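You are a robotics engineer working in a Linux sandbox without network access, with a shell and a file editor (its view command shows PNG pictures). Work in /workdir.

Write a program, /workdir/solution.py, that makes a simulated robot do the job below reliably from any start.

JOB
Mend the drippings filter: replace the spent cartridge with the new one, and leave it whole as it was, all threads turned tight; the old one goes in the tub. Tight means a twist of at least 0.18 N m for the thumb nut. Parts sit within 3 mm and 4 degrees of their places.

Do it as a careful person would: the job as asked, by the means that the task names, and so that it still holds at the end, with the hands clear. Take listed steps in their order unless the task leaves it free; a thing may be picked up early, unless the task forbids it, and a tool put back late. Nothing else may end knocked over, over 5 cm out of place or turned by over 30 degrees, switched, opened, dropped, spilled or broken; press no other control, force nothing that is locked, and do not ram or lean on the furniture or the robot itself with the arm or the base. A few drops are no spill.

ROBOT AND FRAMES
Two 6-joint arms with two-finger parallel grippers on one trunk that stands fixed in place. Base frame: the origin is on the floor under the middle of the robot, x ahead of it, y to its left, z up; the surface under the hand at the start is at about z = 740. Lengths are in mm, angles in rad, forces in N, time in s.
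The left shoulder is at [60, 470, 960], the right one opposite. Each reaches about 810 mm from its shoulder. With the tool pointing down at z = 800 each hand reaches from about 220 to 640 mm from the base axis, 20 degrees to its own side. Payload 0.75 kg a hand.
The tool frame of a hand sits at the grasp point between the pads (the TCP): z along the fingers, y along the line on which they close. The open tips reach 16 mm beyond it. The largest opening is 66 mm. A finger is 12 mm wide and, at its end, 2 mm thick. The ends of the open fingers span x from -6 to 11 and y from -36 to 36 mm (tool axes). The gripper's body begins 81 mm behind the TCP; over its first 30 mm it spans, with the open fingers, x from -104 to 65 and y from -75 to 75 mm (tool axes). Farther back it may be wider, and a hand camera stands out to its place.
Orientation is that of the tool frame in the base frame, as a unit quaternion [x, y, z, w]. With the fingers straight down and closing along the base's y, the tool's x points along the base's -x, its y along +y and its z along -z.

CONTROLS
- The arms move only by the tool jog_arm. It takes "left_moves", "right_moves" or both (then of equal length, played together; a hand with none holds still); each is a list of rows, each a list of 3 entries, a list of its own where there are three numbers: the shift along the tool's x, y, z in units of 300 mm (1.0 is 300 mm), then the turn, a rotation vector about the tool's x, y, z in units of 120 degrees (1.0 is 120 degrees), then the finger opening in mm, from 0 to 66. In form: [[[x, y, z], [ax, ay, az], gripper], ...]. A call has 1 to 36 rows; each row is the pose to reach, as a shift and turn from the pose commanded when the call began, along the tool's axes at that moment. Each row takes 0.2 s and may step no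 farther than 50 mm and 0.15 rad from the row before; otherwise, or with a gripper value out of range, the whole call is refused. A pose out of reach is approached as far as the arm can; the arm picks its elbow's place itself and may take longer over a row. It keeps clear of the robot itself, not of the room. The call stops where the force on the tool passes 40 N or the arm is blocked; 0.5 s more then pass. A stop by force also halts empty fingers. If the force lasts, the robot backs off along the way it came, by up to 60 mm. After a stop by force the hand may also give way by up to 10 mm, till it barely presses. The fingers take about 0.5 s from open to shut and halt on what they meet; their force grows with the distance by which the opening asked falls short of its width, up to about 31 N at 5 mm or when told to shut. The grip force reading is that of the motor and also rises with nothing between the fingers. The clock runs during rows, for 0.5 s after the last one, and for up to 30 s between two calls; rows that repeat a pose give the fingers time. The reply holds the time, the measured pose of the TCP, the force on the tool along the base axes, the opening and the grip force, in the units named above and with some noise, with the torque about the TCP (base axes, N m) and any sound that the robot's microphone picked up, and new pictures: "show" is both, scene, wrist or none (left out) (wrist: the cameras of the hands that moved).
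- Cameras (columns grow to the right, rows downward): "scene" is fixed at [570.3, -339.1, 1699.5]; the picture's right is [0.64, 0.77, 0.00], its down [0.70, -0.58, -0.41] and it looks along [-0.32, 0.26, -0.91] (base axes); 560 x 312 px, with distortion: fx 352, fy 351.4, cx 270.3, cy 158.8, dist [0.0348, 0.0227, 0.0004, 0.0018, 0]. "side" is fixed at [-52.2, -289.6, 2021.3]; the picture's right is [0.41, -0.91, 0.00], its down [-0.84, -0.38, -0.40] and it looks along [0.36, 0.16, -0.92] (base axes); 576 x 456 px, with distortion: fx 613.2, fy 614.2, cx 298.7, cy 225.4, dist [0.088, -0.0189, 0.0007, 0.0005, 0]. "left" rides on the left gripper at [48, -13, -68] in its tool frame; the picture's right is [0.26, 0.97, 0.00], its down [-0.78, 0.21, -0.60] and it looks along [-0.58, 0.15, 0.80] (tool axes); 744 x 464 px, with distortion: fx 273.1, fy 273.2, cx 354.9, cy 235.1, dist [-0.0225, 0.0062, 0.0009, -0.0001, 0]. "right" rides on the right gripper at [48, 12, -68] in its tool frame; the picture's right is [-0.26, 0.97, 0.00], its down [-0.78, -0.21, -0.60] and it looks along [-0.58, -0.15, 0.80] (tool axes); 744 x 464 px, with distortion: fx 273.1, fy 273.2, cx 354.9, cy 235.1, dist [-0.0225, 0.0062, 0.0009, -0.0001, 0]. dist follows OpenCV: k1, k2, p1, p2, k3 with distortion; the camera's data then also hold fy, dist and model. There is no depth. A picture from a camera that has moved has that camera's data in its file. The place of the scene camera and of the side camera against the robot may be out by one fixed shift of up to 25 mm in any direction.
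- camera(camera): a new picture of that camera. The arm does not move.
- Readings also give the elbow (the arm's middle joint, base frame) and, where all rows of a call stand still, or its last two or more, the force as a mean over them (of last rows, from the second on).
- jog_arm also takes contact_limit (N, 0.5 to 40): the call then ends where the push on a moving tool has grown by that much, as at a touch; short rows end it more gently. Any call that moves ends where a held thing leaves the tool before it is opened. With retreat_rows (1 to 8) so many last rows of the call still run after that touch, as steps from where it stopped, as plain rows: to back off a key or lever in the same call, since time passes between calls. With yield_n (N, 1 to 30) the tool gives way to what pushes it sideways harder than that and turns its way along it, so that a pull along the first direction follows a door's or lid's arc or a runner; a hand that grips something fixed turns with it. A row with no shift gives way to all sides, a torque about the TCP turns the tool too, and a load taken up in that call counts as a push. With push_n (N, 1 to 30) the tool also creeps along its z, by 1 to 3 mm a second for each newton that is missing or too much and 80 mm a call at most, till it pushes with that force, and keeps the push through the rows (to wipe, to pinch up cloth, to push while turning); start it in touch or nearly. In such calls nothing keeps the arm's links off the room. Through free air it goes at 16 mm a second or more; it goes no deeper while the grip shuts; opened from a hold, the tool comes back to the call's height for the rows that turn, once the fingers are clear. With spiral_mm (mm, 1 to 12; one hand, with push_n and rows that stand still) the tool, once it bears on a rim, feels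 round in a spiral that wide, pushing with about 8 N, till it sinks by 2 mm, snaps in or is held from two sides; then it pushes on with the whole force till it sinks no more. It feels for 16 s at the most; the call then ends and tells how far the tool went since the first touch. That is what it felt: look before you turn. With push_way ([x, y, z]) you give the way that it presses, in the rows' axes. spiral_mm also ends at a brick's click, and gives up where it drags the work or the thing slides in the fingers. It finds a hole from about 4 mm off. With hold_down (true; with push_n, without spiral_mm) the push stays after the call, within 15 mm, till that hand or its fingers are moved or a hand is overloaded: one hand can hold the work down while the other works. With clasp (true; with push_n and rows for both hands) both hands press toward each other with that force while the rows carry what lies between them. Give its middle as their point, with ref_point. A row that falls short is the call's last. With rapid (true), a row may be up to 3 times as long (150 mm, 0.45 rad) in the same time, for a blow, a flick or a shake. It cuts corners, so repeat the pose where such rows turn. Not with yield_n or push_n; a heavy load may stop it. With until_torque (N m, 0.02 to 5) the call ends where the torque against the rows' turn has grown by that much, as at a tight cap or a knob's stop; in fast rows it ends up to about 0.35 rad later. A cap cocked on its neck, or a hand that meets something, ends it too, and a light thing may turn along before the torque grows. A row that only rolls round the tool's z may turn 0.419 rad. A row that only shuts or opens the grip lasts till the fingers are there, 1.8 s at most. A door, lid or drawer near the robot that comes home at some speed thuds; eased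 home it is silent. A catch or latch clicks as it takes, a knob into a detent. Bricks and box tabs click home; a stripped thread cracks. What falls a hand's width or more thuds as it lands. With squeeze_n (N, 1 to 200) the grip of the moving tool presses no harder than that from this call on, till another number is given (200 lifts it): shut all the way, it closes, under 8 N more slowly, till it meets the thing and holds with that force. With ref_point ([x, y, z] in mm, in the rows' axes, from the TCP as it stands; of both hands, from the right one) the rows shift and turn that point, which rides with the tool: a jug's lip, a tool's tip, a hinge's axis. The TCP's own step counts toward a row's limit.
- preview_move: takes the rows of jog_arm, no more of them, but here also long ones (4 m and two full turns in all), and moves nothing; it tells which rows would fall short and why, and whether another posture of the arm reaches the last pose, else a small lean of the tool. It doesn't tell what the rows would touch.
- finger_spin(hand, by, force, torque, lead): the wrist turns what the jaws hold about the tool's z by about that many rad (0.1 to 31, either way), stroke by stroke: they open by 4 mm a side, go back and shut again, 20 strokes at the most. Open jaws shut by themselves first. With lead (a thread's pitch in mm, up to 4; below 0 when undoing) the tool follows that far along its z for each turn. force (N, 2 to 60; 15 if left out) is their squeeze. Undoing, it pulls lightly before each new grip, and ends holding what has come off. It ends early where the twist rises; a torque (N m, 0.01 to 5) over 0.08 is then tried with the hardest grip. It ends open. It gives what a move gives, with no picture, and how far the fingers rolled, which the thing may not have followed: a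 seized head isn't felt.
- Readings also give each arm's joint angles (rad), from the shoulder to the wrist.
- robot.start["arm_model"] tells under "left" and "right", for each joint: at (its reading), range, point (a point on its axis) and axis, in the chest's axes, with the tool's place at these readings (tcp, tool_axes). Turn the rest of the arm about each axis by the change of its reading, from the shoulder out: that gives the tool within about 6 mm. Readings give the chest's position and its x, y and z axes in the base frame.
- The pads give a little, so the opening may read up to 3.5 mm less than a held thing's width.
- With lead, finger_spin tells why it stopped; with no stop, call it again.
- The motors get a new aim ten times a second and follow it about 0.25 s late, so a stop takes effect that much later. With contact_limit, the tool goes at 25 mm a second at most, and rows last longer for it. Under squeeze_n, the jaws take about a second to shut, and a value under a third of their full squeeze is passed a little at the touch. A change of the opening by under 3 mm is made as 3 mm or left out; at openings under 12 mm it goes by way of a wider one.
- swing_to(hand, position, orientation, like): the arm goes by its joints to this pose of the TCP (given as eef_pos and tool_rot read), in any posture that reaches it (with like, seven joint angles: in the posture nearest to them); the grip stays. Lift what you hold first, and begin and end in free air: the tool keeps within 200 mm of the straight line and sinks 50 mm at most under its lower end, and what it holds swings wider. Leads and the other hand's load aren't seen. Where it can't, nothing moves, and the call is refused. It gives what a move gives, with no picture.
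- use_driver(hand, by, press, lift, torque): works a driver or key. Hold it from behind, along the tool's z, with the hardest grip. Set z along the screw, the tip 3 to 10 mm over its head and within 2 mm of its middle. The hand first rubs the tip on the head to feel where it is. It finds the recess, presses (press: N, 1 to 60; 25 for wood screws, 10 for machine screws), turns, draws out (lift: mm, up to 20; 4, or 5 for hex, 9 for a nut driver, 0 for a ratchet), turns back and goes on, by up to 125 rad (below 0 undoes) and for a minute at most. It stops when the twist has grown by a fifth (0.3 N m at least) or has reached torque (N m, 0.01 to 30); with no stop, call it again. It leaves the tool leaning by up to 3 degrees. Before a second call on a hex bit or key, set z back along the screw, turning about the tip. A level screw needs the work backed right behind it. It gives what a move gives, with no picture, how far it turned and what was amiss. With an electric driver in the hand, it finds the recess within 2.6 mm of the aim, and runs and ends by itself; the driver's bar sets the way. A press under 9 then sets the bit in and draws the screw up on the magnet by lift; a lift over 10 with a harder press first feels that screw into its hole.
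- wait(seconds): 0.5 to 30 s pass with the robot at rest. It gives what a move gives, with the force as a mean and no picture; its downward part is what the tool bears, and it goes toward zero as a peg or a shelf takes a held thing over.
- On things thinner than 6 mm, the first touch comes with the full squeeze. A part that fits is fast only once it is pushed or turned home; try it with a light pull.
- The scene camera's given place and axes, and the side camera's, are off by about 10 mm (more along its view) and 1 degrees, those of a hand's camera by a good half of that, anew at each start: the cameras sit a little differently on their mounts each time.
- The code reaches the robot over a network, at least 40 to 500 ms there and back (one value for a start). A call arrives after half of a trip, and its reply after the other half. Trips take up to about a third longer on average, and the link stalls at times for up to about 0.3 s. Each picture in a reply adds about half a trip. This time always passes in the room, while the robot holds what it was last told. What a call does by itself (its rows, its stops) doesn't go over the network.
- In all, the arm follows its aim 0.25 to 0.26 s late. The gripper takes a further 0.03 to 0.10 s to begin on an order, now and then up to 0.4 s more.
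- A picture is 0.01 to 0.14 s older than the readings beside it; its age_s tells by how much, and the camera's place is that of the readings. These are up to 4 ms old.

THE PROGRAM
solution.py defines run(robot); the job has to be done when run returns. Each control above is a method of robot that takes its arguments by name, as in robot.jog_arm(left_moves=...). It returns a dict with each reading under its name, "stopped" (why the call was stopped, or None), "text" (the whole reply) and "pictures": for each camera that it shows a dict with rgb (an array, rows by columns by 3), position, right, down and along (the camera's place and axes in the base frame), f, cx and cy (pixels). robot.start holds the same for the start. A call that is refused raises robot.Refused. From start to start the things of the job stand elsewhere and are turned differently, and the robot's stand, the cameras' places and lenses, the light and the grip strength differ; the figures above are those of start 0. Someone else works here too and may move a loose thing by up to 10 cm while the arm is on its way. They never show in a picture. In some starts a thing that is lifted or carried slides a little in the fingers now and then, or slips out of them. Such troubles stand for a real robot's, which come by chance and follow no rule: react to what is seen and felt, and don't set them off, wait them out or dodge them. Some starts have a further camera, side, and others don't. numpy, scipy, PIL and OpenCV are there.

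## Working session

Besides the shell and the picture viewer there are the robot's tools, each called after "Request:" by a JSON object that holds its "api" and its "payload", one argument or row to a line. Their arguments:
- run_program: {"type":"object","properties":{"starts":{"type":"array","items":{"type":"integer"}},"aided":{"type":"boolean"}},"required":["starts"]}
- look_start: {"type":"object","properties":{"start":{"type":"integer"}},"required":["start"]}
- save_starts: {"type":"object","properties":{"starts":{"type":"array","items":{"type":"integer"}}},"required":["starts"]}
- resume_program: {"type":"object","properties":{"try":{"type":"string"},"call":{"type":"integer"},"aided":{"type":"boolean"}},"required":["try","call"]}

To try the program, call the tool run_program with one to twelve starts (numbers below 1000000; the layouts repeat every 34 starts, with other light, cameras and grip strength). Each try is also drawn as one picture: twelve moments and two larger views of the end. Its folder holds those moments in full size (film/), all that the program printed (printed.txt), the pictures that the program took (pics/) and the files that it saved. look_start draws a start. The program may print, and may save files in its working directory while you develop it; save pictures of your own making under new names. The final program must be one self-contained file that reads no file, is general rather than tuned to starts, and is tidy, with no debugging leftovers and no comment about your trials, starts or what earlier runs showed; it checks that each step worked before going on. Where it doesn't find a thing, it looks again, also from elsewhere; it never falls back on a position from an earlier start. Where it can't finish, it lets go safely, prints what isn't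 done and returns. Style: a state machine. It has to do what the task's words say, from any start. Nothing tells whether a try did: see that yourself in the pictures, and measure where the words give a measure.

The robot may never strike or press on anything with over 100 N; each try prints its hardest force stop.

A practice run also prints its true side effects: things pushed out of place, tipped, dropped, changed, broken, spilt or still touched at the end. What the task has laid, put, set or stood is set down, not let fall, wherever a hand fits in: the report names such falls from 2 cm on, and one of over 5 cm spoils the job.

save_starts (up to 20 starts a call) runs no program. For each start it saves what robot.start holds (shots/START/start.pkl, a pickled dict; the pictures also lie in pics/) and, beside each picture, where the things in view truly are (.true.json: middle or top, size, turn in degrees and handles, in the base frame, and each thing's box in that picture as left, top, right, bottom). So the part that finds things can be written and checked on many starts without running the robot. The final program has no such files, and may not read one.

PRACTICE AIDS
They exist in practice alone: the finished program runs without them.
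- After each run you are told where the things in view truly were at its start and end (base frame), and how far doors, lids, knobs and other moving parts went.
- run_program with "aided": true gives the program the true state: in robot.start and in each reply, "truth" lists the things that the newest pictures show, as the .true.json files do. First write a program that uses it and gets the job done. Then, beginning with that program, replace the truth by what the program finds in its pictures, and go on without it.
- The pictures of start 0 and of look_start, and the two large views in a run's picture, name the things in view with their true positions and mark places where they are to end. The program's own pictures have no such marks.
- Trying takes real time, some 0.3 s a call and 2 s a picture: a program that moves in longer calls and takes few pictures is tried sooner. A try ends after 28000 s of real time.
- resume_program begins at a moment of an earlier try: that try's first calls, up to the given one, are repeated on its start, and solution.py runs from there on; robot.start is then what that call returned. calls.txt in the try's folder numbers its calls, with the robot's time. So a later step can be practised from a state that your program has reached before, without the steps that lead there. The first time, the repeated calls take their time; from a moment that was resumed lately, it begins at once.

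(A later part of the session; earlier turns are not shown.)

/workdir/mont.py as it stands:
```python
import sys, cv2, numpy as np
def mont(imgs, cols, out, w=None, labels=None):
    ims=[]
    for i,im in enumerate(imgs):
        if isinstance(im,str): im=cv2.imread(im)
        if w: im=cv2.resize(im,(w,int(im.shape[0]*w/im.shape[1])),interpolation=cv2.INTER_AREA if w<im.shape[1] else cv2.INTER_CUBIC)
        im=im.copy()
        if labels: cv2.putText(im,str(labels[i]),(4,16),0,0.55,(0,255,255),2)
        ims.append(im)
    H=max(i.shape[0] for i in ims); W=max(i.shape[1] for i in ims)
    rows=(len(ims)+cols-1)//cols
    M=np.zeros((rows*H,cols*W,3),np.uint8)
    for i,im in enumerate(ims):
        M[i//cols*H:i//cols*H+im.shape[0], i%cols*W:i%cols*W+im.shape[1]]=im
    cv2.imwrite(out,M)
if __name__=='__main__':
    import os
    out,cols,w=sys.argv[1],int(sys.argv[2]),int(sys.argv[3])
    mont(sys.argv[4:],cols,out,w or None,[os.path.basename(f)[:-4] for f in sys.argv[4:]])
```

```bash
cd /workdir && cat src/30_parts.py src/40_world.py src/90_dev.py x1.py
```

```text
# ------------------------------------------------------------------ the filter's parts

@dataclass(frozen=True, eq=False)
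class Part:
    """A part of the filter. Its own heights count from its foot; seat and entry from the crock's step."""
    name: str
    shape: Shape
    radius: float
    height: float
    seat: float         # where its foot is when it is in place
    entry: float        # where its foot is when it meets what guides it there
    band: float         # the height at which the pads take it
    pad: tuple          # where that point of its axis then lies, in the left tool's frame
    width: float        # the fingers' gap when they hold it
    opening: float
    leans: tuple = (0, 15, 30, 40)
    yaws: tuple = (0, -20, 20, -40, 40, -70, 70)

    @property
    def on_rod(self):
        return self.entry == ROD_TIP

    def grasp(self, foot, R, side):
        """The tool's frame that holds the part when its foot is at a point."""
        return Frame(foot + self.band * UP - R @ (np.array(self.pad) * [1, side, 1]), R)


STEP_HEIGHT, ROD_TIP, NUT_TRAVEL = 88.0, 64.0, 6.2
CROCK = Shape(((63, -8.2), (50.9, -8.2), (48.6, 0)), (), ((0, 62, -88, -8.2), (0, 48.5, -8, 0), (0, 27.6, 0, 5.5)))
SEAL = Shape(((28.1, 5.1), (28.1, 0.2)))
CARTRIDGE = Shape(((26, 34), (26, 0.3), (26, 31), (3.8, 34)), ((26, 3, 31),), ((0, 25.5, 0, 34),))

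LID = Part("filter lid",
           Shape(((58, 9.5), (13.7, 39.5), (14.7, 28.4)), ((14.3, 29, 39),),
                 ((0, 14, 29, 39), (0, 57.8, 8, 9.5), (0, 35, 8, 14))),
           58.5, 40, 97, 105, 34, (3, 0, 4), 28.8, 56)
BASKET = Part("strainer basket",
              Shape(((58.4, 28.5), (47.7, 28.5), (43.5, 3), (7, 25.7), (6.8, 3)), ((7, 3.5, 25.5),),
                    ((47.7, 58.3, 25.5, 28.5), (0, 7, 3, 25.7), (45, 48, 0.5, 25.5), (0, 45, 0.5, 3))),
              58.5, 28.5, 76.5, 102, 18, (3, 0, 6.5), 13.0, 38)
SLEEVE = Part("hopper sleeve",
              Shape(((54.4, 110), (53.1, 109.9), (51.8, 108.4), (54.7, 0.3), (52, 0.2)), ((54.4, 5, 105),),
                    ((51.9, 54.4, 0, 108.4),)),
              54.5, 110, -8.2, 0, 102, (3, -53.3, 0), 3.2, 32, (0,), (0, 30, 60, 90))
NUT = Part("thumb nut",
           Shape(((14.1, 14.5), (13.8, 5.8), (3.2, 15.2)), ((14, 6, 14),), ((0, 13.6, 5.8, 14.5),)),
           14.5, 15, 52, ROD_TIP, 10, (3, 0, 9), 26.8, 42, (0,))
DISC = Part("clamp disc",
            Shape(((28.2, 3.1), (28.3, 0.1), (11, 12), (11, 3.2)), ((11, 3.5, 11.5),), ((0, 27.8, 0, 3), (0, 10.8, 3, 12))),
            28.5, 12, 40, ROD_TIP, 8, (3, 0, 11.5), 21.6, 42, (0,))
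SPENT = Part("spent cartridge", CARTRIDGE, 26.5, 34, 6, ROD_TIP, 22, (3, 0, 5), 51.2, 66)
NEW = Part("new cartridge", CARTRIDGE, 26.5, 34, 6, ROD_TIP, 22, (3, 0, 5), 51.2, 66)

WHOLE = (LID.shape.raised(LID.seat) + Shape(((63, -8.2), (55, -7.7)), (), ((0, 54.3, -8, 105),)) + CROCK.bulk())
TUB_RADIUS, TUB_FLOOR, TUB_HEIGHT = 88.0, 4.0, 40.0
LEAFLET_HALF, LEAFLET_BACK, LEAFLET_HEIGHT = 210.0, 135.0, 265.0
TABLE_ABOUT = 740.0
BLUE, YELLOW = 0.45, -0.6


# ------------------------------------------------------------------ finding things

def find_whole_filter(view):
    """The closed filter, by its blue lid; the place is that of the crock's step."""
    blue = ((view.tint() > BLUE) & (view.hidden == 0)).astype(np.uint8)
    _, _, stats, middles = cv2.connectedComponentsWithStats(blue)
    for k in 1 + np.argsort(-stats[1:, cv2.CC_STAT_AREA])[:3]:
        guess = view.on_level(middles[k], TABLE_ABOUT + STEP_HEIGHT + LID.entry)[0] - 8 * UP
        if stats[k, cv2.CC_STAT_AREA] > 150 and np.linalg.norm(guess - view.frame.p) < 600:
            step = locate(LID.shape, Axis(guess, UP), view, (40, 30), 6, tries=6).place.raised(-LID.seat)
            fit = refine(WHOLE, step, [view], step, 10, 5, reaches=(9, 6, 4, 3, 2, 1.5))
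            if fit.share > 0.6 and fit.count > 80:
                return fit.place
    return None


def find_tub(views, table, others=()):
    """The middle of the yellow tub's floor: upright lines through it are yellow at both ends in every view."""
    ends = np.array([level_grid(table + TUB_FLOOR), level_grid(table + TUB_HEIGHT)])
    votes = np.zeros(ends.shape[1:3])
    for view in views:
        yellow, seen = view.sample(view.tint(), view.project(ends)) < YELLOW, view.covers(ends, 900, others)
        near = (550 / np.linalg.norm(ends[1] - view.frame.p, axis=2)) ** 2
        votes += near * ((yellow & seen).all(0) * 1.0 - (~yellow & seen).any(0))
    votes = np.clip(votes, -1, 1).astype(np.float32)
    cells = np.mgrid[-104:105:CELL, -104:105:CELL].transpose(1, 2, 0)
    best, middle = 0.4, None
    for yaw in np.radians(np.arange(0, 90, 6)):
        out = np.abs(cells @ turn(UP * yaw)[:2, :2]).max(2)
        inside, around = out < 60, (out > 64) & (out < 80)
        kernel = (2 * inside / inside.sum() - around / around.sum()) / 3
        score = cv2.filter2D(votes, -1, kernel.astype(np.float32), borderType=cv2.BORDER_CONSTANT)
        if score.max() > best:
            best, middle = score.max(), ends[0].reshape(-1, 3)[score.argmax()]
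    return middle


def shows_tub(view, middle, others):
    """Whether what a view shows of the floor round a point is the tub's."""
    floor = ring(Axis(middle, UP), 42, 36)
    seen = view.covers(floor, others=others)
    return seen.sum() > 3 and np.mean(view.sample(view.tint(80), view.project(floor))[seen] < YELLOW / 2) > 0.8


def find_leaflet(views, table):
    """The frame at the middle of the leaning leaflet's foot, with x pointing behind it."""
    corners = np.array([(0, -LEAFLET_HALF, 1), (0, LEAFLET_HALF, 1), (LEAFLET_BACK, LEAFLET_HALF, LEAFLET_HEIGHT),
                        (LEAFLET_BACK, -LEAFLET_HALF, LEAFLET_HEIGHT)])
    sides = np.roll(corners, -1, 0) - corners
    outline = np.vstack([corners + sides * (k + 0.5) / 12 for k in range(12)])
    tangents = np.tile(unit(sides), (12, 1))

    def best_of(middle, spans, steps, blur):
        x, y, yaws = (m + np.arange(-span, span + 1e-6, step) for m, span, step in zip(middle, spans, steps))
        feet = np.array([(a, b, table) for a in x for b in y])
        scores = np.zeros((len(yaws), len(feet)))
        for row, R in zip(scores, turn(np.outer(np.radians(yaws), UP))):
            for view in views:
                pixels, normals = view.normals(feet[:, None] + outline @ R.T, tangents @ R.T)
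                row += (view.edge_score(pixels, normals, blur) * view.shows(pixels)).mean(1) / len(views)
        row, column = np.unravel_index(scores.argmax(), scores.shape)
        return (*feet[column, :2], yaws[row]), scores.max()

    rough, _ = best_of((580, 0, 0), (180, 252, 36), (10, 14, 3), 3)
    (x, y, yaw), score = best_of(rough, (9, 12, 2), (3, 4, 1), 1.5)
    return Frame(np.array([x, y, table]), turn(UP * math.radians(yaw))) if score > 0.15 else None


def find_bare_table(views, table):
    """A map of where some view shows a good patch of plain, light surface."""
    grid = level_grid(table)
    bare, near, patch = np.zeros(grid.shape[:2], np.uint8), np.ones((3, 3)), disc_of(36)
    for view in views:
        top = view.sample(cv2.GaussianBlur(view.tone, (0, 0), 1.0), view.project(grid))
        rough = (cv2.dilate(top, near) - cv2.erode(top, near)).max(2)
        plain = view.covers(grid) & (rough < 0.055) & (top.mean(2) > 0.65)
        bare |= cv2.morphologyEx(plain.astype(np.uint8), cv2.MORPH_OPEN, patch)
    return bare


def disc_of(radius):
    size = 2 * round(radius / CELL) + 1
    return cv2.getStructuringElement(cv2.MORPH_ELLIPSE, (size, size))


def fit_joint_errors(arms, sightings):
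    """Sets the arms' reading errors so that all sightings show one upright filter; gives its place."""
    def misses(values):
        errors, step = dict(zip(arms, values[3:].reshape(-1, 6))), values[:3]
        out = [values[3:] / math.radians(1.3), [(step[2] - STEP_HEIGHT - TABLE_ABOUT) / 3]]
        for arm, q, seen in sightings:
            place = arm.true_tool(q, errors[arm]) @ seen
            loose = 0.6 + np.linalg.norm(seen.at(LID.seat)) / 200
            out.append(np.r_[(place.at(LID.seat) - LID.seat * UP - step) / loose, place.a[:2] / math.radians(0.3)])
        return np.concatenate(out)

    arm, q, seen = sightings[0]
    start = np.concatenate([(arm.true_tool(q, arm.errors) @ seen).p] + [arm.errors for arm in arms])
    values = least_squares(misses, start, loss="soft_l1", x_scale=[1] * 3 + [0.01] * (len(start) - 3)).x
    for arm, errors in zip(arms, values[3:].reshape(-1, 6)):
        arm.errors = errors
    return Axis(values[:3], UP)


# ------------------------------------------------------------------ the work place, and ways through it

class Where(Enum):
    FILTER = auto()
    TABLE = auto()
    TUB = auto()
    HAND = auto()
    LOST = auto()


@dataclass
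class Move:
    """One carry of a part: by which arm, how the tool is turned at both ends, and where to."""
    part: Part
    arm: Arm
    lean: float
    pick_yaw: float
    to: Where
    foot: np.ndarray
    put_yaw: float


HOVER = 42.0
RELAY_COST = 5.0


def hand_points(opening):
    """Points on the hull of the fingers, the camera, the gripper's body and the wrist, in the tool's frame."""
    fingers = [(x, side * (opening / 2 + y), z) for side in (-1, 1) for x, y, z in
               ((-4, 3, 16), (10, 3, 16), (-14, 16, -15), (16, 16, -15), (-26, 25, -45), (26, 25, -45))]
    cross = [(x, y) for x in (-104, -70, -35, 0, 35, 65) for y in (-75, -40, 0, 40, 75) if abs(x) < 40 or abs(y) < 50]
    body = [(x, y, z) for x, y in cross for z in (-81, -150)]
    wrist = [(x, y, -200) for x in (-45, 45) for y in (-45, 45)]
    return np.array(fingers + [(68, -35, -55), (68, 35, -55)] + body + wrist, float)


def foot_points(part, place):
    return np.vstack([ring(place, part.radius, 12), ring(place, part.radius / 2, 12), place.p])


class World:
    """What is known of the table and the things on it."""

    def __init__(self):
        self.table = TABLE_ABOUT
        self.filter = self.tub = self.leaflet = self.bare = None
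        self.where = {part: Where.FILTER for part in (SPENT, DISC, NUT, SLEEVE, BASKET, LID)} | {NEW: Where.LOST}
        self.places = {}
        self.rise, self.tight, self.nut_free = 0.0, True, False

    def parts(self, where):
        return [part for part in self.where if self.where[part] is where]

    def lose(self, part):
        self.places[part], self.where[part] = self.place(part), Where.LOST

    def last_seen(self, thing):
        if thing is Where.FILTER:
            return self.filter.p
        if thing is Where.TUB:
            return self.tub
        return np.r_[self.places[thing].p[:2], self.table] if thing in self.places else None

    def seat(self, part):
        return part.seat + self.rise * (part is NUT)

    def place(self, part):
        return self.filter.raised(self.seat(part)) if self.where[part] is Where.FILTER else self.places[part]

    def top(self, without=None):
        """The filter's height over the crock's step."""
        return max([ROD_TIP] + [self.seat(part) + part.height for part in self.parts(Where.FILTER) if part is not without])

    def filter_shape(self):
        """The filter as it stands, without the edges of the parts that have play on the rod."""
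        shape = CROCK + SEAL
        for part in self.parts(Where.FILTER):
            raised = part.shape.raised(self.seat(part))
            shape += raised.bulk() if part.on_rod else raised
        return shape

    def hiding(self, without=None):
        """Shapes and places of all that can hide a part."""
        things = [(part.shape, self.place(part)) for part in self.parts(Where.FILTER) + self.parts(Where.TABLE)
                  if part is not without]
        return things + [(CROCK, self.filter)]

    def room(self, points, ignore=()):
        """How far points are from everything on the table, but for the things to ignore."""
        posts = [(self.places[part].p, part.radius, part.height) for part in self.parts(Where.TABLE) if part not in ignore]
        if Where.FILTER not in ignore:
            posts += [(self.filter.p, 64, 0), (self.filter.p, 20, ROD_TIP)]
            posts += [(self.filter.p, part.radius, self.seat(part) + part.height) for part in self.parts(Where.FILTER)]
        if self.tub is not None and Where.TUB not in ignore:
            posts.append((self.tub, TUB_RADIUS, TUB_HEIGHT - TUB_FLOOR))
        x, y, z = np.moveaxis(points, -1, 0)
        room = np.full(x.shape, 200.0)
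        for foot, radius, height in posts:
            room = np.minimum(room, np.maximum(np.hypot(x - foot[0], y - foot[1]) - radius, z - foot[2] - height))
        if self.leaflet is not None:
            x, y, z = np.moveaxis((points - self.leaflet.p) @ self.leaflet.R, -1, 0)
            before = (z * LEAFLET_BACK - x * LEAFLET_HEIGHT) / math.hypot(LEAFLET_BACK, LEAFLET_HEIGHT)
            room = np.minimum(room, np.max([before, np.abs(y) - LEAFLET_HALF, z - LEAFLET_HEIGHT], 0) - 8)
        return room

    def route(self, arm, goal, load):
        """Frames from the tool to a goal: the straight way, raised where the hand or its load needs room."""
        frames = [arm.tool] + between(arm.tool, goal, 25, 8)
        along = np.linalg.norm([(frame.p - goal.p)[:2] for frame in frames], axis=1)
        ramps = 1.2 * np.maximum(np.abs(along - along[:, None]) - 26, 0)
        for _ in range(2):
            lifts = np.max([self.headroom(arm, frame, load) for frame in frames] - ramps, 1)
            frames = [arm.eased(frame.shifted(lift * UP)) for frame, lift in zip(frames, lifts)]
        return frames + [goal]

    def headroom(self, arm, frame, load):
        """How far a frame has to be raised for the hand and its load to be clear."""
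        lifts = np.arange(0, 330, 8.0)
        points = frame.p + np.vstack([hand_points(arm.gap), load]) @ frame.R.T + lifts[:, None, None] * UP
        room = np.minimum(self.room(points), points[..., 2] - self.table).min(1)
        return lifts[np.argmax(np.minimum(room, 20))]

    # choosing arm, lean, turn and parking spot

    def site(self, part, arm, lean, where, feet):
        """For each place of a part's foot: the cost of the best grasp there, and that grasp's yaw."""
        lift = self.top(part) - part.seat + 4 if where is Where.FILTER else 0
        if where is Where.FILTER and part.on_rod:
            lift = ROD_TIP - part.seat + 3
        hull, costs, yaws = hand_points(part.opening), [], []
        for offset in part.yaws:
            yaws.append(arm.azimuth(feet) + arm.side * offset)
            tool = part.grasp(feet, pointing(yaws[-1], lean), arm.side)
            cost = np.maximum(arm.chain.strain(tool), arm.chain.strain(tool.shifted(lift * UP))) + (offset / 70) ** 2
            near = np.isfinite(cost)
            points = tool.p[near, None] + hull @ tool.R[near].transpose(0, 2, 1)
            room = self.room(points, (part, where)).min(1)
            cost[near] += np.where(room < 4, np.inf, beyond(35 - room, 10))
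            costs.append(cost + (lean / 25) ** 2)
        best = np.argmin(costs, 0), np.arange(len(feet))
        return np.array(costs)[best], np.array(yaws)[best]

    def spots(self, part):
        """Places on the table where a part could stand, and what speaks against each."""
        grid = level_grid(self.table)
        patch = disc_of(part.radius + 15).astype(np.float32)
        clutter = cv2.filter2D(1.0 - self.bare.astype(np.float32), -1, patch / patch.sum())
        feet, clutter = grid[::4, ::4].reshape(-1, 3), clutter[::4, ::4].ravel()
        outline = feet[:, None] + foot_points(part, Axis(np.zeros(3), UP))
        room = np.minimum(self.room(outline, (part,)), self.room(outline - 60 * UP, (part,))).min(1)
        cost = 25 * clutter + beyond(45 - room, 12) + np.linalg.norm(feet - self.filter.p, axis=1) / 400
        wanted = [self.places[other].p for other in (NEW, SPENT) if other is not part and self.where[other] is Where.TABLE]
        for foot in wanted + [self.tub] * (self.where[SPENT] is not Where.TUB):
            apart = np.linalg.norm((feet - foot)[:, :2], axis=1) - part.radius
            cost += beyond((160 if part.height > 60 else 80) - apart, 12)
        usable = (room > 15) & (clutter < 0.3) & (feet[:, 0] > 280 + part.radius / 2) & (np.abs(feet[:, 1]) < 500 - part.radius)
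        return feet[usable], cost[usable]

    def plan(self, part, to, arms, last_move):
        """The best next move of a part: straight to where it is to go, or else onto the table on the way there."""
        source = self.where[part]
        home = Where.TUB if part is SPENT else Where.FILTER
        end = self.tub if home is Where.TUB else self.filter.at(part.seat)
        feet, against = self.spots(part)
        holds = [(arm, lean) for arm in arms for lean in part.leans]
        stops = [self.site(part, *hold, Where.TABLE, feet) for hold in holds]
        ends = [self.site(part, *hold, home, end[None]) for hold in holds]
        onward = np.min([stop[0] + final[0] for stop, final in zip(stops, ends)], 0)
        options = []
        for (arm, lean), stop, final in zip(holds, stops, ends):
            if source is not Where.HAND:
                (first,), (yaw,) = self.site(part, arm, lean, source, self.place(part).p[None])
                first += 0.5 * (last_move is None or arm is not last_move.arm)
            else:
                first, yaw = 0 if (arm, lean) == (last_move.arm, last_move.lean) else np.inf, last_move.pick_yaw
            if to is not Where.TABLE:
                options.append((first + final[0][0], Move(part, arm, lean, yaw, to, end, final[1][0])))
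            if len(feet):
                total = first + stop[0] + against + onward + RELAY_COST
                k = total.argmin()
                options.append((total[k], Move(part, arm, lean, yaw, Where.TABLE, feet[k], stop[1][k])))
        cost, move = min(options, key=lambda option: option[0], default=(np.inf, None))
        return move if np.isfinite(cost) else None


# ---- dev wrapper
import pickle, time, sys, traceback
class Spy:
    def __init__(s, robot):
        s.robot = robot; s.start = robot.start; s.Refused = robot.Refused; s.log = []; s.txt = []; s.job = None; s.fits = []; s.T = {}; s.snaps = []
    def say(s, *a): s.txt.append(' '.join(str(np.round(x, 2)) if isinstance(x, (np.ndarray, float)) else str(x) for x in a))
    def __getattr__(s, name):
        def call(**kw):
            r = getattr(s.robot, name)(**kw)
            h = kw.get('hand') or ('left' if 'left_moves' in kw else 'right' if 'right_moves' in kw else None)
            arms = {a.name: (a.errors.copy(), a.mount.p, a.mount.R, a.friction.copy(), a.opening, a.aim.copy(), kw) for a in s.job.arms}
            s.log.append((name, h, {**r, 'pictures': {c: {k: v for k, v in p.items() if k != 'rgb'} for c, p in (r.get('pictures') or {}).items()}}, arms))
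            if h:
                s.job.link.state.update(r)
                a = [a for a in s.job.arms if a.name == h][0]; T = a.tool
                s.say(len(s.log), h[0], ' '.join(str(len(v)) if 'moves' in k else f'{k}={v}' for k, v in kw.items()), 't', r['time_s'], np.round(T.p, 1), np.round(np.degrees(T.R[:2, 2]), 1), 'F', np.round(r[h + '_wrist_force']).astype(int), 'Tz', r[h + '_ft_torque'][2], 'roll %.2f' % a.q[5], 'gap', r[h + '_finger_gap'], r['stopped'] or '', ' '.join(l for l in r['text'].split('\n') if not l.startswith(('left_', 'right_', 'chest', 'time', 'head', 'left joints', 'right joints'))))
            if r.get('pictures'):
                for t in r.get('truth', []):
                    if 'centre' in t:
                        now = (t['centre'], t.get('yaw'), t.get('tilt'))
                        if s.T.get(t['name']) != now: s.say('      truth', t['name'], *now)
                        s.T[t['name']] = now
            return r
        return call
    def dump(s):
        pickle.dump((s.log, s.start['arm_model']), open('log2.pkl', 'wb')); pickle.dump(s.fits, open('fits.pkl', 'wb'))
        pickle.dump(s.snaps, open('snaps.pkl', 'wb'))
        open('log.txt', 'w').write('\n'.join(s.txt) + '\n')
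RESUME = EXPERIMENT = None
def plainly(x):
    if isinstance(x, Part): return ('#part', x.name)
    if isinstance(x, Where): return ('#where', x.name)
    if isinstance(x, Arm): return ('#arm', x.name)
    if isinstance(x, (Frame, Axis, Move)): return ('#' + type(x).__name__, {k: plainly(v) for k, v in vars(x).items()})
    if isinstance(x, dict): return ('#dict', [(plainly(k), plainly(v)) for k, v in x.items()])
    if isinstance(x, list): return [plainly(v) for v in x]
    return x.copy() if isinstance(x, np.ndarray) and x.size < 1000 else x
def revive(x, J):
    if isinstance(x, list): return [revive(v, J) for v in x]
    if not (isinstance(x, tuple) and x and isinstance(x[0], str) and x[0][:1] == '#'): return x
    k, v = x[0][1:], x[1]
    if k == 'part': return [p for p in ASSEMBLY + (SPENT,) if p.name == v][0]
    if k == 'where': return Where[v]
    if k == 'arm': return [a for a in J.arms if a.name == v][0]
    if k == 'dict': return {revive(a, J): revive(b, J) for a, b in v}
    return globals()[k](**{a: revive(b, J) for a, b in v.items()})
def snapshot(J):
    return plainly([{k: v for k, v in vars(o).items() if k not in ('link', 'chain', 'arms', 'world', 'step')} for o in (J, J.world, *J.arms)])
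def restore(J, g, name, call, state=None):
    n, first, snap = [s for s in pickle.loads(SNAPS[name]) if s[0] == call and state in (None, s[1])][-1 if state else 0]
    for o, d in zip((J, J.world, *J.arms), revive(snap, J)): vars(o).update(d)
    return State[first]
def run(robot):
    global locate
    np.set_printoptions(suppress=True, linewidth=200)
    g = Spy(robot); J = g.job = Job(g); plain = locate
    def flat(sh): return (sh.edges, sh.walls, sh.solids)
    def locate(shape, expected, view, within, tilt, others=(), tries=5):
        f = plain(shape, expected, view, within, tilt, others, tries); who = sys._getframe(1).f_code.co_name
        g.fits.append((len(g.log), who, flat(shape), (expected.p, expected.a), (f.place.p, f.place.a), f.share, f.count, [(flat(s), (p.p, p.a)) for s, p in others], within, tilt))
        g.say('    fit', who, 'share %.2f/%d' % (f.share, f.count), np.round(f.place.p, 1), np.round(np.degrees(f.place.a[:2]), 1), 'moved', np.round(f.place.p - expected.p, 1), '' if f.good else 'BAD')
        return f
    if RESUME: first = restore(J, g, *RESUME)
    step = J.step; t0 = time.process_time()
    def logged(state):
        m = J.move; n = len(J.setbacks); w = J.world
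        g.say('==', state.name, *((m.part.name, m.arm.name, m.lean, 'yaw %.0f %.0f' % (m.pick_yaw, m.put_yaw), m.to.name, np.round(m.foot)) if m and state.name == 'APPROACH' else (m.part.name,) if m and state.name != 'CHOOSE' else ()), 'rise %.1f' % w.rise)
        g.snaps.append((len(g.log), state.name, snapshot(J)))
        out = step(state)
        if state.name == 'SURVEY' and w.filter: g.say('== world', w.filter.p, 'tub', w.tub, 'new', w.places.get(NEW) and w.places[NEW].p, 'leaflet', w.leaflet and w.leaflet.p, *[np.degrees(a.errors) for a in J.arms])
        if len(J.setbacks) > n: g.say('== SETBACK', J.setbacks[-1]); print('setback at call', len(g.log), state.name, J.setbacks[-1])
        return out
    J.step = logged
    try:
        if RESUME and EXPERIMENT: EXPERIMENT(J, g)
        elif RESUME:
            while first is not State.DONE: first = J.step(first)
        else: J.run()
    finally: g.say('== cpu', time.process_time() - t0); g.dump(); locate = plain
def EXPERIMENT(J, g):
    global SPIN_HEIGHT
    arm, w = J.arm, J.world
    def yaw():
        r = arm.send([arm.aim], show='wrist'); T = {t['name']: t for t in r['truth'] if 'centre' in t}
        c = T['drippings crock']; return (T['thumb nut']['yaw'] - c['yaw'] + 540) % 360 - 180, c['yaw'], c['centre'][:2]
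    def rep(tag):
        tz = arm.reading('ft_torque')[2]; d = arm.tool.inverse() @ w.filter.raised(52)
        g.say('#', tag, 'roll %.0f Tz %.2f gap %.1f' % (np.degrees(arm.undo * arm.q[5]), tz, arm.gap), 'nut in tool', np.round(d.p, 1), *yaw())
    SPIN_HEIGHT = 17
    arm.press(J.take_nut(STROKE, 16), 6); r = arm.roll(-STROKE, 0.25, until_torque=0.1); rep('stop'); w.rise = 0; J.ease_nut()
    for SPIN_HEIGHT, push in ((19.5, 4), (16.5, 4), (13.5, 4), (19.5, 0)):
        q = J.take_nut(0.0, 200); rep('grip %s %s' % (SPIN_HEIGHT, push))
        arm.press(q, 8); arm.roll(0.75, 0.05, pause=2); rep('undone'); J.ease_nut()
        q = J.take_nut(0.75, 200); arm.press(q, push); rep('regrip')
        for k in range(13):
            arm.roll(arm.rolled - 0.085, 0.045, pause=3); rep('  ')
        J.ease_nut()
    J.leave_nut()
```

```bash
cd /workdir && cat src/10_vision.py; ls runs | tail -30; cat ed.py dv.py
```

```text
import itertools
import math
from dataclasses import dataclass
from enum import Enum, auto

import cv2
import numpy as np
from scipy.optimize import least_squares
from scipy.spatial.transform import Rotation

UP = np.array([0.0, 0.0, 1.0])


# ------------------------------------------------------------------ geometry

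def unit(v):
    v = np.asarray(v, float)
    return v / np.linalg.norm(v, axis=-1, keepdims=True)


def turn(vector):
    """Rotation matrix of a rotation vector."""
    return Rotation.from_rotvec(vector).as_matrix()


def turn_of(matrix):
    """Rotation vector of a rotation matrix."""
    return Rotation.from_matrix(matrix).as_rotvec()


def swing(a, b):
    """The least rotation that takes direction a to direction b."""
    axis = np.cross(a, b)
    size = np.linalg.norm(axis)
    return turn(axis / size * math.atan2(size, np.dot(a, b))) if size > 1e-9 else np.eye(3)


def degrees_between(a, b):
    return math.degrees(math.atan2(np.linalg.norm(np.cross(a, b)), np.dot(a, b)))


def across(axis):
    """Two unit vectors square to an axis and to each other."""
    u = unit(np.cross(axis, [1.0, 0, 0] if abs(axis[0]) < 0.8 else [0, 1.0, 0]))
    return u, np.cross(axis, u)


@dataclass
class Frame:
    """A position and axes (as columns)."""
    p: np.ndarray
    R: np.ndarray

    def __matmul__(self, other):
        if isinstance(other, Axis):
            return Axis(self.p + self.R @ other.p, self.R @ other.a)
        return Frame(self.p + self.R @ other.p, self.R @ other.R)

    def inverse(self):
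        return Frame(-self.R.T @ self.p, self.R.T)

    def shifted(self, by):
        return Frame(self.p + np.asarray(by, float), self.R)


@dataclass
class Axis:
    """Where a round part is: the middle of its foot and its upward direction."""
    p: np.ndarray
    a: np.ndarray

    def at(self, height):
        return self.p + height * self.a

    def raised(self, height):
        return Axis(self.at(height), self.a)


def ring(place, radius, count):
    u, v = across(place.a)
    angle = np.linspace(0, 2 * np.pi, count, endpoint=False)[:, None]
    return place.p + radius * (np.cos(angle) * u + np.sin(angle) * v)


# ------------------------------------------------------------------ pictures

class View:
    """A picture with its lens, taken from a given frame (columns: right, down, along)."""

    def __init__(self, picture, frame=None):
        self.rgb = np.ascontiguousarray(picture["rgb"])
        self.height, self.width = self.rgb.shape[:2]
        self.focal = np.array([picture["f"], picture.get("fy", picture["f"])], float)
        self.centre = np.array([picture["cx"], picture["cy"]], float)
        self.dist = np.array(picture.get("dist", np.zeros(5)), float)
        if frame is None:
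            axes = np.array([picture["right"], picture["down"], picture["along"]], float).T
            frame = Frame(np.array(picture["position"], float), turn(turn_of(axes)))
        self.frame = frame
        self.hidden = np.zeros((self.height, self.width), np.uint8)
        light = np.percentile(self.rgb, 80)
        self.tone = np.sqrt(cv2.GaussianBlur(self.rgb.astype(np.float32), (0, 0), 0.7) / light + 0.04)
        self.tone = self.tone.astype(np.float32)
        self._slopes = {}

    def project(self, points):
        q = (np.asarray(points, float) - self.frame.p) @ self.frame.R
        depth = np.maximum(q[..., 2], 1.0)
        x, y = np.clip(q[..., 0] / depth, -3, 3), np.clip(q[..., 1] / depth, -3, 3)
        k1, k2, p1, p2, k3 = self.dist
        s = x * x + y * y
        gain = 1 + s * (k1 + s * (k2 + s * k3))
        return np.stack([x * gain + 2 * p1 * x * y + p2 * (s + 2 * x * x),
                         y * gain + 2 * p2 * x * y + p1 * (s + 2 * y * y)], -1) * self.focal + self.centre

    def rays(self, pixels):
        lens = np.array([[self.focal[0], 0, self.centre[0]], [0, self.focal[1], self.centre[1]], [0, 0, 1]])
        flat = cv2.undistortPoints(np.asarray(pixels, float).reshape(-1, 1, 2), lens, self.dist).reshape(-1, 2)
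        return unit(np.c_[flat, np.ones(len(flat))] @ self.frame.R.T)

    def on_level(self, pixels, z):
        rays = self.rays(pixels)
        return self.frame.p + rays * ((z - self.frame.p[2]) / np.minimum(rays[:, 2:], -1e-3))

    def shows(self, pixels, margin=3):
        u, v = np.round(pixels[..., 0]).astype(int), np.round(pixels[..., 1]).astype(int)
        inside = (u >= margin) & (u < self.width - margin) & (v >= margin) & (v < self.height - margin)
        return inside & (self.hidden[np.clip(v, 0, self.height - 1), np.clip(u, 0, self.width - 1)] == 0)

    def faces(self, points, farthest=650):
        """Which points lie before the camera, near enough to be made out."""
        way = points - self.frame.p
        distance = np.linalg.norm(way, axis=-1)
        return (way @ self.frame.R[:, 2] > 0.5 * distance) & (distance < farthest)

    def covers(self, points, farthest=650, others=()):
        """Which points the picture shows; others are shapes and places of what may hide them."""
        seen = self.faces(points, farthest) & self.shows(self.project(points))
        for shape, place in others:
            seen &= ~shape.covers(place, points.reshape(-1, 3), self.frame.p, 2.0).reshape(seen.shape)
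        return seen

    def tint(self, neutral=50):
        """How much bluer (above 0) or yellower (below 0) each pixel is than a percentile of the bright ones."""
        rgb = cv2.GaussianBlur(self.rgb.astype(np.float32), (0, 0), 1.5) + 6
        blue, bright = np.log(rgb[..., 2] / rgb[..., 0]), rgb.sum(2)
        return blue - np.percentile(blue[bright >= np.median(bright)], neutral)

    def hide(self, corners, grow=5):
        """Marks the outline of a convex body as not showing the scene."""
        outline = cv2.convexHull(np.round(self.project(corners)).astype(np.int32))
        cv2.fillConvexPoly(self.hidden, outline, 1)
        cv2.polylines(self.hidden, [outline], True, 1, grow)

    @staticmethod
    def sample(image, pixels):
        flat = pixels.reshape(-1, 2).astype(np.float32)
        count = len(flat)
        flat = np.resize(flat, ((count // 1000 + 1) * 1000, 2)).reshape(-1, 1000, 2)
        found = cv2.remap(image, flat, None, cv2.INTER_LINEAR, borderMode=cv2.BORDER_REPLICATE)
        return found.reshape((-1,) + image.shape[2:])[:count].reshape(pixels.shape[:-1] + image.shape[2:])

    def slopes(self, blur):
        """Structure tensor of the colour slopes: xx, xy, yy."""
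        if blur not in self._slopes:
            gx = cv2.Sobel(self.tone, cv2.CV_32F, 1, 0, scale=0.125)
            gy = cv2.Sobel(self.tone, cv2.CV_32F, 0, 1, scale=0.125)
            tensor = np.dstack([(gx * gx).mean(2), (gx * gy).mean(2), (gy * gy).mean(2)])
            size = tensor[..., 0] + tensor[..., 2]
            tensor = tensor / (size + EDGE_SLOPE ** 2)[..., None]
            tensor[self.hidden > 0] = 0
            self._slopes[blur] = cv2.GaussianBlur(tensor, (0, 0), blur) if blur else tensor
        return self._slopes[blur]

    def edge_score(self, pixels, normals, blur):
        """How much of an edge square to each normal lies at each pixel, from -1 to 1."""
        t = self.sample(self.slopes(blur), pixels)
        nx, ny = normals[..., 0], normals[..., 1]
        return (t[..., 0] - t[..., 2]) * (nx * nx - ny * ny) + 4 * t[..., 1] * nx * ny

    def find_edges(self, pixels, normals, reach, brighter=False):
        """Offset and slope of the likeliest edge along each normal."""
        steps = np.arange(-reach - 1, reach + 1.01, 0.5)
        profile = self.sample(self.tone, pixels[:, None] + normals[:, None] * steps[:, None])
        change = profile[:, 2:] - profile[:, :-2]
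        slope = change.mean(2) if brighter else np.sqrt((change ** 2).mean(2))
        low, mid, high = slope[:, :-2], slope[:, 1:-1], slope[:, 2:]
        steps = steps[2:-2]
        merit = (mid >= low) * (mid > high) * np.sqrt(np.maximum(mid, 0)) * np.exp(-0.5 * (steps / reach * 1.3) ** 2)
        best = (np.arange(len(pixels)), merit.argmax(1))
        shift = 0.25 * (low[best] - high[best]) / np.minimum(low[best] - 2 * mid[best] + high[best], -1e-6)
        return steps[best[1]] + np.clip(shift, -0.5, 0.5), mid[best] * (merit[best] > 0)

    def normals(self, points, tangents):
        pixels = self.project(points)
        along = unit(self.project(points + 0.1 * tangents) - pixels + 1e-9)
        return pixels, np.stack([-along[..., 1], along[..., 0]], -1)


EDGE_SLOPE = 0.015

# ------------------------------------------------- the fingers in a hand's camera

# Straight outline edges of the finger on the tool's +y side (y counts from its pad).
FINGER_EDGES = (((14.31, 13.9, -12), (9.08, 2.69, 14), 20),
                ((7.5, 0, 15.62), (1.0, -0.1, 15.41), 10),
                ((-2.22, 0.25, 12), (-13.89, 3.5, -20), 20),
                ((-13.89, 3.5, -20), (-22.99, 6.01, -45), 12))
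FINGER_BODIES = (np.array([(9, 0, 15.8), (-1, 0, 15.8), (9, 2.2, 15.8), (20, 5.5, -40), (20, 25, -40),
                           (-26, 6, -55), (-26, 25, -55)], float),
                 np.array([(x, y, z) for y in (5.5, 25) for x, z in
                           ((20, -40), (26, -44), (30, -51), (29, -58), (23, -64), (22, -70), (-26, -55))], float))


def finger_points(points, gap, side):
    return (points + [0, gap / 2, 0]) * [1, side, 1]


def finger_outline(gap):
    """Points of both fingers' outlines with tangents that leave the finger on one side."""
    points, tangents = [], []
    for side in (-1, 1):
        for start, end, count in FINGER_EDGES:
            points.append(finger_points(np.linspace(start, end, count), gap, side))
            tangents.append(np.tile(unit(np.subtract(end, start)) * [side, 1, side], (count, 1)))
    return np.vstack(points), np.vstack(tangents)


def find_mount(nominal, shots):
    """The camera's true frame on its gripper, from pictures of the fingers at known openings."""
    views = [(View(picture, nominal), finger_outline(gap)) for picture, gap in shots]

    def mount(v):
        return Frame(nominal.p + v[:3], turn(np.radians(v[3:])) @ nominal.R)

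    view, (points, tangents) = views[0]
    grey = cv2.GaussianBlur(view.tone.mean(2), (0, 0), 2)
    grid = np.mgrid[-15:15.1:1.5, -15:15.1:1.5, -15:15.1:1.5].reshape(3, -1).T
    pixels, normals = view.normals(points[::2] - grid[:, None], tangents[::2])
    contrast = view.sample(grey, pixels + 3 * normals) - view.sample(grey, pixels - 3 * normals)
    v = np.r_[grid[np.clip(contrast, 0, 0.25).sum(1).argmax()], 0, 0, 0]
    for reach in (8, 5, 3, 2, 2):
        found = []
        for view, (points, tangents) in views:
            view.frame = mount(v)
            pixels, normals = view.normals(points, tangents)
            offset, slope = view.find_edges(pixels, normals, reach, brighter=True)
            good = (slope > 0.02) & view.shows(pixels)
            found.append((view, points[good], (pixels + normals * offset[:, None])[good], normals[good]))

        def misses(v):
            out = []
            for view, points, edges, normals in found:
                view.frame = mount(v)
                out.append(((view.project(points) - edges) * normals).sum(1) / 0.4)
            return np.concatenate(out + [v / [6, 6, 6, 0.5, 0.5, 0.5]])

        v = least_squares(misses, v, loss="cauchy", f_scale=reach / 2).x
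    return mount(v), np.sum(np.abs(misses(v)[:-6]) < 2) / sum(len(outline[0]) for _, outline in views)


# ------------------------------------------------------------------ round parts

@dataclass(frozen=True)
class Shape:
    """A turned part. Edges: (radius, height); walls: (radius, foot, top); solids: (bore, radius, foot, top)."""
    edges: tuple
    walls: tuple = ()
    solids: tuple = ()

    def raised(self, by):
        return Shape(tuple((r, z + by) for r, z in self.edges),
                     tuple((r, a + by, b + by) for r, a, b in self.walls),
                     tuple((i, r, a + by, b + by) for i, r, a, b in self.solids))

    def bulk(self):
        """The shape as something that only hides what lies behind it."""
        return Shape((), (), self.solids)

    def __add__(self, other):
        return Shape(self.edges + other.edges, self.walls + other.walls, self.solids + other.solids)

    def covers(self, place, points, eye, grow=0.0):
        """Which points this shape hides from an eye."""
        start, way = points - place.p, eye - points
        z0, dz = start @ place.a, way @ place.a
        dz = np.where(np.abs(dz) < 1e-6, 1e-6, dz)
        flat0, flat = start - z0[:, None] * place.a, way - dz[:, None] * place.a
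        nearest = -(flat0 * flat).sum(1) / ((flat * flat).sum(1) + 1e-9)
        covered = np.zeros(len(points), bool)
        for bore, radius, foot, top in self.solids:
            ends = np.array([(foot - grow - z0) / dz, (top + grow - z0) / dz])
            first, last = np.maximum(ends.min(0), 0), np.minimum(ends.max(0), 1)
            r_first, r_last, r_least = (np.linalg.norm(flat0 + t[:, None] * flat, axis=1)
                                        for t in (first, last, np.clip(nearest, first, last)))
            covered |= (first < last) & (r_least < radius + grow) & (np.maximum(r_first, r_last) > bore - grow)
        return covered

    def outline(self, place, view, others=(), spacing=4.0):
        """Points and tangents of the edges that a view shows."""
        u, v = across(place.a)
        to_eye = view.frame.p - place.p
        step = spacing * np.linalg.norm(view.frame.p - place.at(self.edges[0][1])) / view.focal[0]
        points, tangents = [], []
        for radius, z in self.edges:
            angle = np.linspace(0, 2 * np.pi, int(np.clip(2 * np.pi * radius / step, 20, 160)), endpoint=False)
            cos, sin = np.cos(angle)[:, None], np.sin(angle)[:, None]
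            points.append(place.at(z) + radius * (cos * u + sin * v))
            tangents.append(cos * v - sin * u)
        flat = to_eye - (to_eye @ place.a) * place.a
        distance = np.linalg.norm(flat)
        for radius, foot, top in self.walls:
            if distance > 1.1 * radius:
                cos = radius / distance
                slant = distance / np.linalg.norm(to_eye - foot * place.a)
                heights = np.linspace(foot, top, int(np.clip((top - foot) * slant / step, 2, 40)) + 2)[1:-1]
                for side in (-1, 1):
                    out = cos * unit(flat) + side * math.sqrt(1 - cos * cos) * np.cross(place.a, unit(flat))
                    points.append(place.p + radius * out + heights[:, None] * place.a)
                    tangents.append(np.tile(place.a, (len(heights), 1)))
        points, tangents = np.vstack(points), np.vstack(tangents)
        seen = ~self.covers(place, points, view.frame.p, -0.3) & ((points - view.frame.p) @ view.frame.R[:, 2] > 15)
        for shape, other in others:
            seen &= ~shape.covers(other, points, view.frame.p, 1.0)
        return points[seen], tangents[seen]


@dataclass
class Fit:
    place: Axis
    share: float
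    count: int

    @property
    def good(self):
        """Enough for a thing that is expected there."""
        return self.share > 0.33 and self.count >= 25

    @property
    def sure(self):
        """Enough for a thing that might be anywhere."""
        return self.share > 0.45 and self.count >= 25


def refine(shape, place, views, expected, loose, tilt, others=(), reaches=(5, 3, 2, 1.5)):
    """Pulls a part's place onto the edges. It is expected within loose mm and tilt degrees of a place."""
    pivot = shape.edges[0][1]
    firm = np.r_[np.ones(3) / loose, np.ones(2) / math.radians(tilt)]
    for reach in reaches:
        u, v = across(place.a)
        middle = place.at(pivot)
        rows, misses, weights, count = [], [], [], 0
        for view in views:
            points, tangents = shape.outline(place, view, others)
            pixels, normals = view.normals(points, tangents)
            seen = view.shows(pixels)
            if seen.sum() < 4:
                continue
            points, pixels, normals = points[seen], pixels[seen], normals[seen]
            offset, slope = view.find_edges(pixels, normals, reach)
            moves = list(np.eye(3)) + [np.cross(u, points - middle), np.cross(v, points - middle)]
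            rows.append(np.array([((view.project(points + 1e-3 * m) - pixels) * normals).sum(1) * 1e3 for m in moves]).T)
            misses.append(offset)
            aligned = view.edge_score(pixels + normals * offset[:, None], normals, 0.8) > 0.08
            weights.append(slope ** 2 / (slope ** 2 + EDGE_SLOPE ** 2) * aligned)
            count += len(points)
        if count < 8:
            return Fit(place, 0.0, 0)
        rows, misses, weights = np.vstack(rows), np.concatenate(misses), np.concatenate(weights)
        lean = np.cross(place.a, expected.a)
        pull = np.r_[expected.at(pivot) - middle, lean @ u, lean @ v]
        step = np.zeros(5)
        for scale in (reach, reach / 2, reach / 3, reach / 3):
            trust = weights / (1 + ((misses - rows @ step) / scale) ** 2) ** 2
            normal = rows.T @ (rows * trust[:, None]) + np.diag(firm ** 2)
            step = np.linalg.solve(normal, rows.T @ (trust * misses) + firm ** 2 * pull)
        axis = turn(step[3] * u + step[4] * v) @ place.a
        place = Axis(middle + step[:3] - pivot * axis, axis)
    agreeing = weights / (1 + ((misses - rows @ step) / 0.8) ** 4)
    return Fit(place, float(agreeing.mean()), count)


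def locate(shape, expected, view, within, tilt, others=(), tries=5):
    """Searches a view for a part that lies within so many mm (level, up) of the expected place."""
    within = np.broadcast_to(np.asarray(within, float), 2)
    pivot = expected.at(shape.edges[0][1])
    pixel = np.linalg.norm(pivot - view.frame.p) / view.focal[0]
    step = max(2.0 * pixel, within[0] / 16)
    level = np.arange(-math.floor(within[0] / step), math.floor(within[0] / step) + 1) * step
    lifts = np.linspace(-within[1], within[1], 2 * min(round(within[1] / step / 1.5), 5) + 1) * (within[1] > step)
    u, v = across(expected.a)
    grid = np.array([a * u + b * v + c * expected.a for a in level for b in level for c in lifts
                     if math.hypot(a, b) <= within[0] + step / 2])
    points, tangents = shape.outline(expected, view, others)
    if len(points) < 8:
        return Fit(expected, 0.0, 0)
    pick = slice(None, None, max(1, len(points) // 140))
    _, normals = view.normals(points[pick], tangents[pick])
    pixels = view.project(points[pick] + grid[:, None])
    seen = view.shows(pixels)
    score = (view.edge_score(pixels, normals, round(0.6 * step / pixel, 1)) * seen).sum(1) / (seen.sum(1) + 0.3 * seen.shape[1])
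    fits = []
    for _ in range(tries):
        best = score.argmax()
        if score[best] < 0:
            break
        guess = Axis(expected.p + grid[best], expected.a)
        fits.append(refine(shape, guess, [view], expected, np.r_[within[0], within[0], within[1]], tilt, others,
                           (max(5, 1.5 * step / pixel), 4, 3, 2, 1.5)))
        score[np.linalg.norm(grid - grid[best], axis=1) < 2.6 * step] = -1
    most = max([fit.count for fit in fits] + [1])
    return max(fits, key=lambda fit: fit.share * min(1, fit.count / most / 0.7), default=Fit(expected, 0.0, 0))


def scan(shape, view, level, others=(), tries=5):
    """The likeliest places, in all that a view shows, of a part that stands on a level."""
    widest = max(shape.edges)[0]
    radius, height = max((edge for edge in shape.edges if edge[0] > 0.85 * widest), key=lambda edge: edge[1])
    grid = level_grid(level + height).reshape(-1, 3)
    grid = grid[view.faces(grid)]
    if not len(grid):
        return []
    angle = np.linspace(0, 2 * np.pi, 24, endpoint=False)
    out = np.c_[np.cos(angle), np.sin(angle), 0 * angle]
    pixels, normals = view.normals(grid[:, None] + radius * out, np.cross(UP, out))
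    blur = round(max(1.5, 1.8 * view.focal[0] / (view.frame.p[2] - level - height + 60)), 1)
    score = (view.edge_score(pixels, normals, blur) * view.shows(pixels)).mean(1)
    fits = []
    for _ in range(tries):
        guess = Axis(grid[score.argmax()] - height * UP, UP)
        fits.append(locate(shape, guess, view, (7, 4), 1.5, others, tries=2))
        score[np.linalg.norm(grid - guess.at(height), axis=1) < 15] = -1
    return fits


def level_grid(z):
    """Points over the whole working area at a height, CELL mm apart."""
    x, y = np.mgrid[120:720:CELL, -600:600:CELL]
    return np.dstack([x, y, np.full(x.shape, z)])


CELL = 4.0
022_start10
022_start14
022_start17
022_start2
022_start22
022_start26
022_start29
022_start30
022_start32
022_start4
022_start6
023_start0
023_start12
023_start5
024_start0
024_start12
024_start5
025_start0
025_start12
025_start5
025_start7
026_start1
026_start10
026_start2
026_start3
026_start4
026_start6
026_start8
026_start9
027_start3
def sub(f,*pairs):
    f='/workdir/src/'+f; s=open(f).read()
    for a,b in zip(pairs[::2],pairs[1::2]):
        assert s.count(a)==1,(f,a,s.count(a)); s=s.replace(a,b)
    open(f,'w').write(s)
def block(f,start,end,new):
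    f='/workdir/src/'+f; s=open(f).read(); assert s.count(start)==1,(start,s.count(start)); i=s.index(start); j=s.index(end,i+1)
    open(f,'w').write(s[:i]+new+s[j:])
import pickle, glob, json, sys
exec(''.join(open(f'/workdir/src/{f}.py').read() for f in('10_vision','20_arm','30_parts','40_world')))
np.set_printoptions(suppress=True,linewidth=170,precision=2)
from mont import mont
_src=open('/workdir/dev.py').read()
exec(_src[_src.index('def draw'):_src.index('def load')]); exec(_src[_src.index('def rzmap'):_src.index("exec(open('/workdir/src/20")])
class _L: pass
class Run:
    def __init__(s,name):
        s.dir=f'/workdir/runs/{name}'; s.log,s.model=pickle.load(open(s.dir+'/log2.pkl','rb'))
        s.pics=dict(zip([i+1 for i,l in enumerate(s.log) if l[2]['pictures']],[f for f in sorted(glob.glob(s.dir+'/pics/*.png'),key=lambda f:int(f.split('/')[-1].split('_')[0])) if '/000_' not in f]))
        s.fits=[dict(call=c,who=w,shape=Shape(*sh),expected=Axis(*e),place=Axis(*p),share=a,count=n,others=[(Shape(*x),Axis(*y)) for x,y in o],within=wi,tilt=t) for c,w,sh,e,p,a,n,o,wi,t in pickle.load(open(s.dir+'/fits.pkl','rb'))]
    def arm(s,call):
        name,h,st,arms=s.log[call-1]; l=_L(); l.state=dict(st,arm_model=s.model); a=Arm(l,h); a.errors=arms[h][0]; a.mount=Frame(*arms[h][1:3]); a.friction=arms[h][3]; a.aim=arms[h][5]; return a
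    def view(s,call):
        a=s.arm(call); pic=dict(s.log[call-1][2]['pictures'][a.name],rgb=cv2.imread(s.pics[call])[:,:,::-1]); v=a.view_of(pic); v.arm=a; v.truth={t['name']:t for t in s.log[call-1][2].get('truth',[]) if 'centre' in t}; return v
    def show(s,calls,out='/workdir/tmp/m.png',cols=2,scale=1,who=None):
        ims=[draw(s.view(c),[(f['shape'],f['place'],f['others']) for f in s.fits if f['call']==c and (who is None or f['who']==who)],scale) for c in calls]
        mont(ims,cols,out,None,calls)
```

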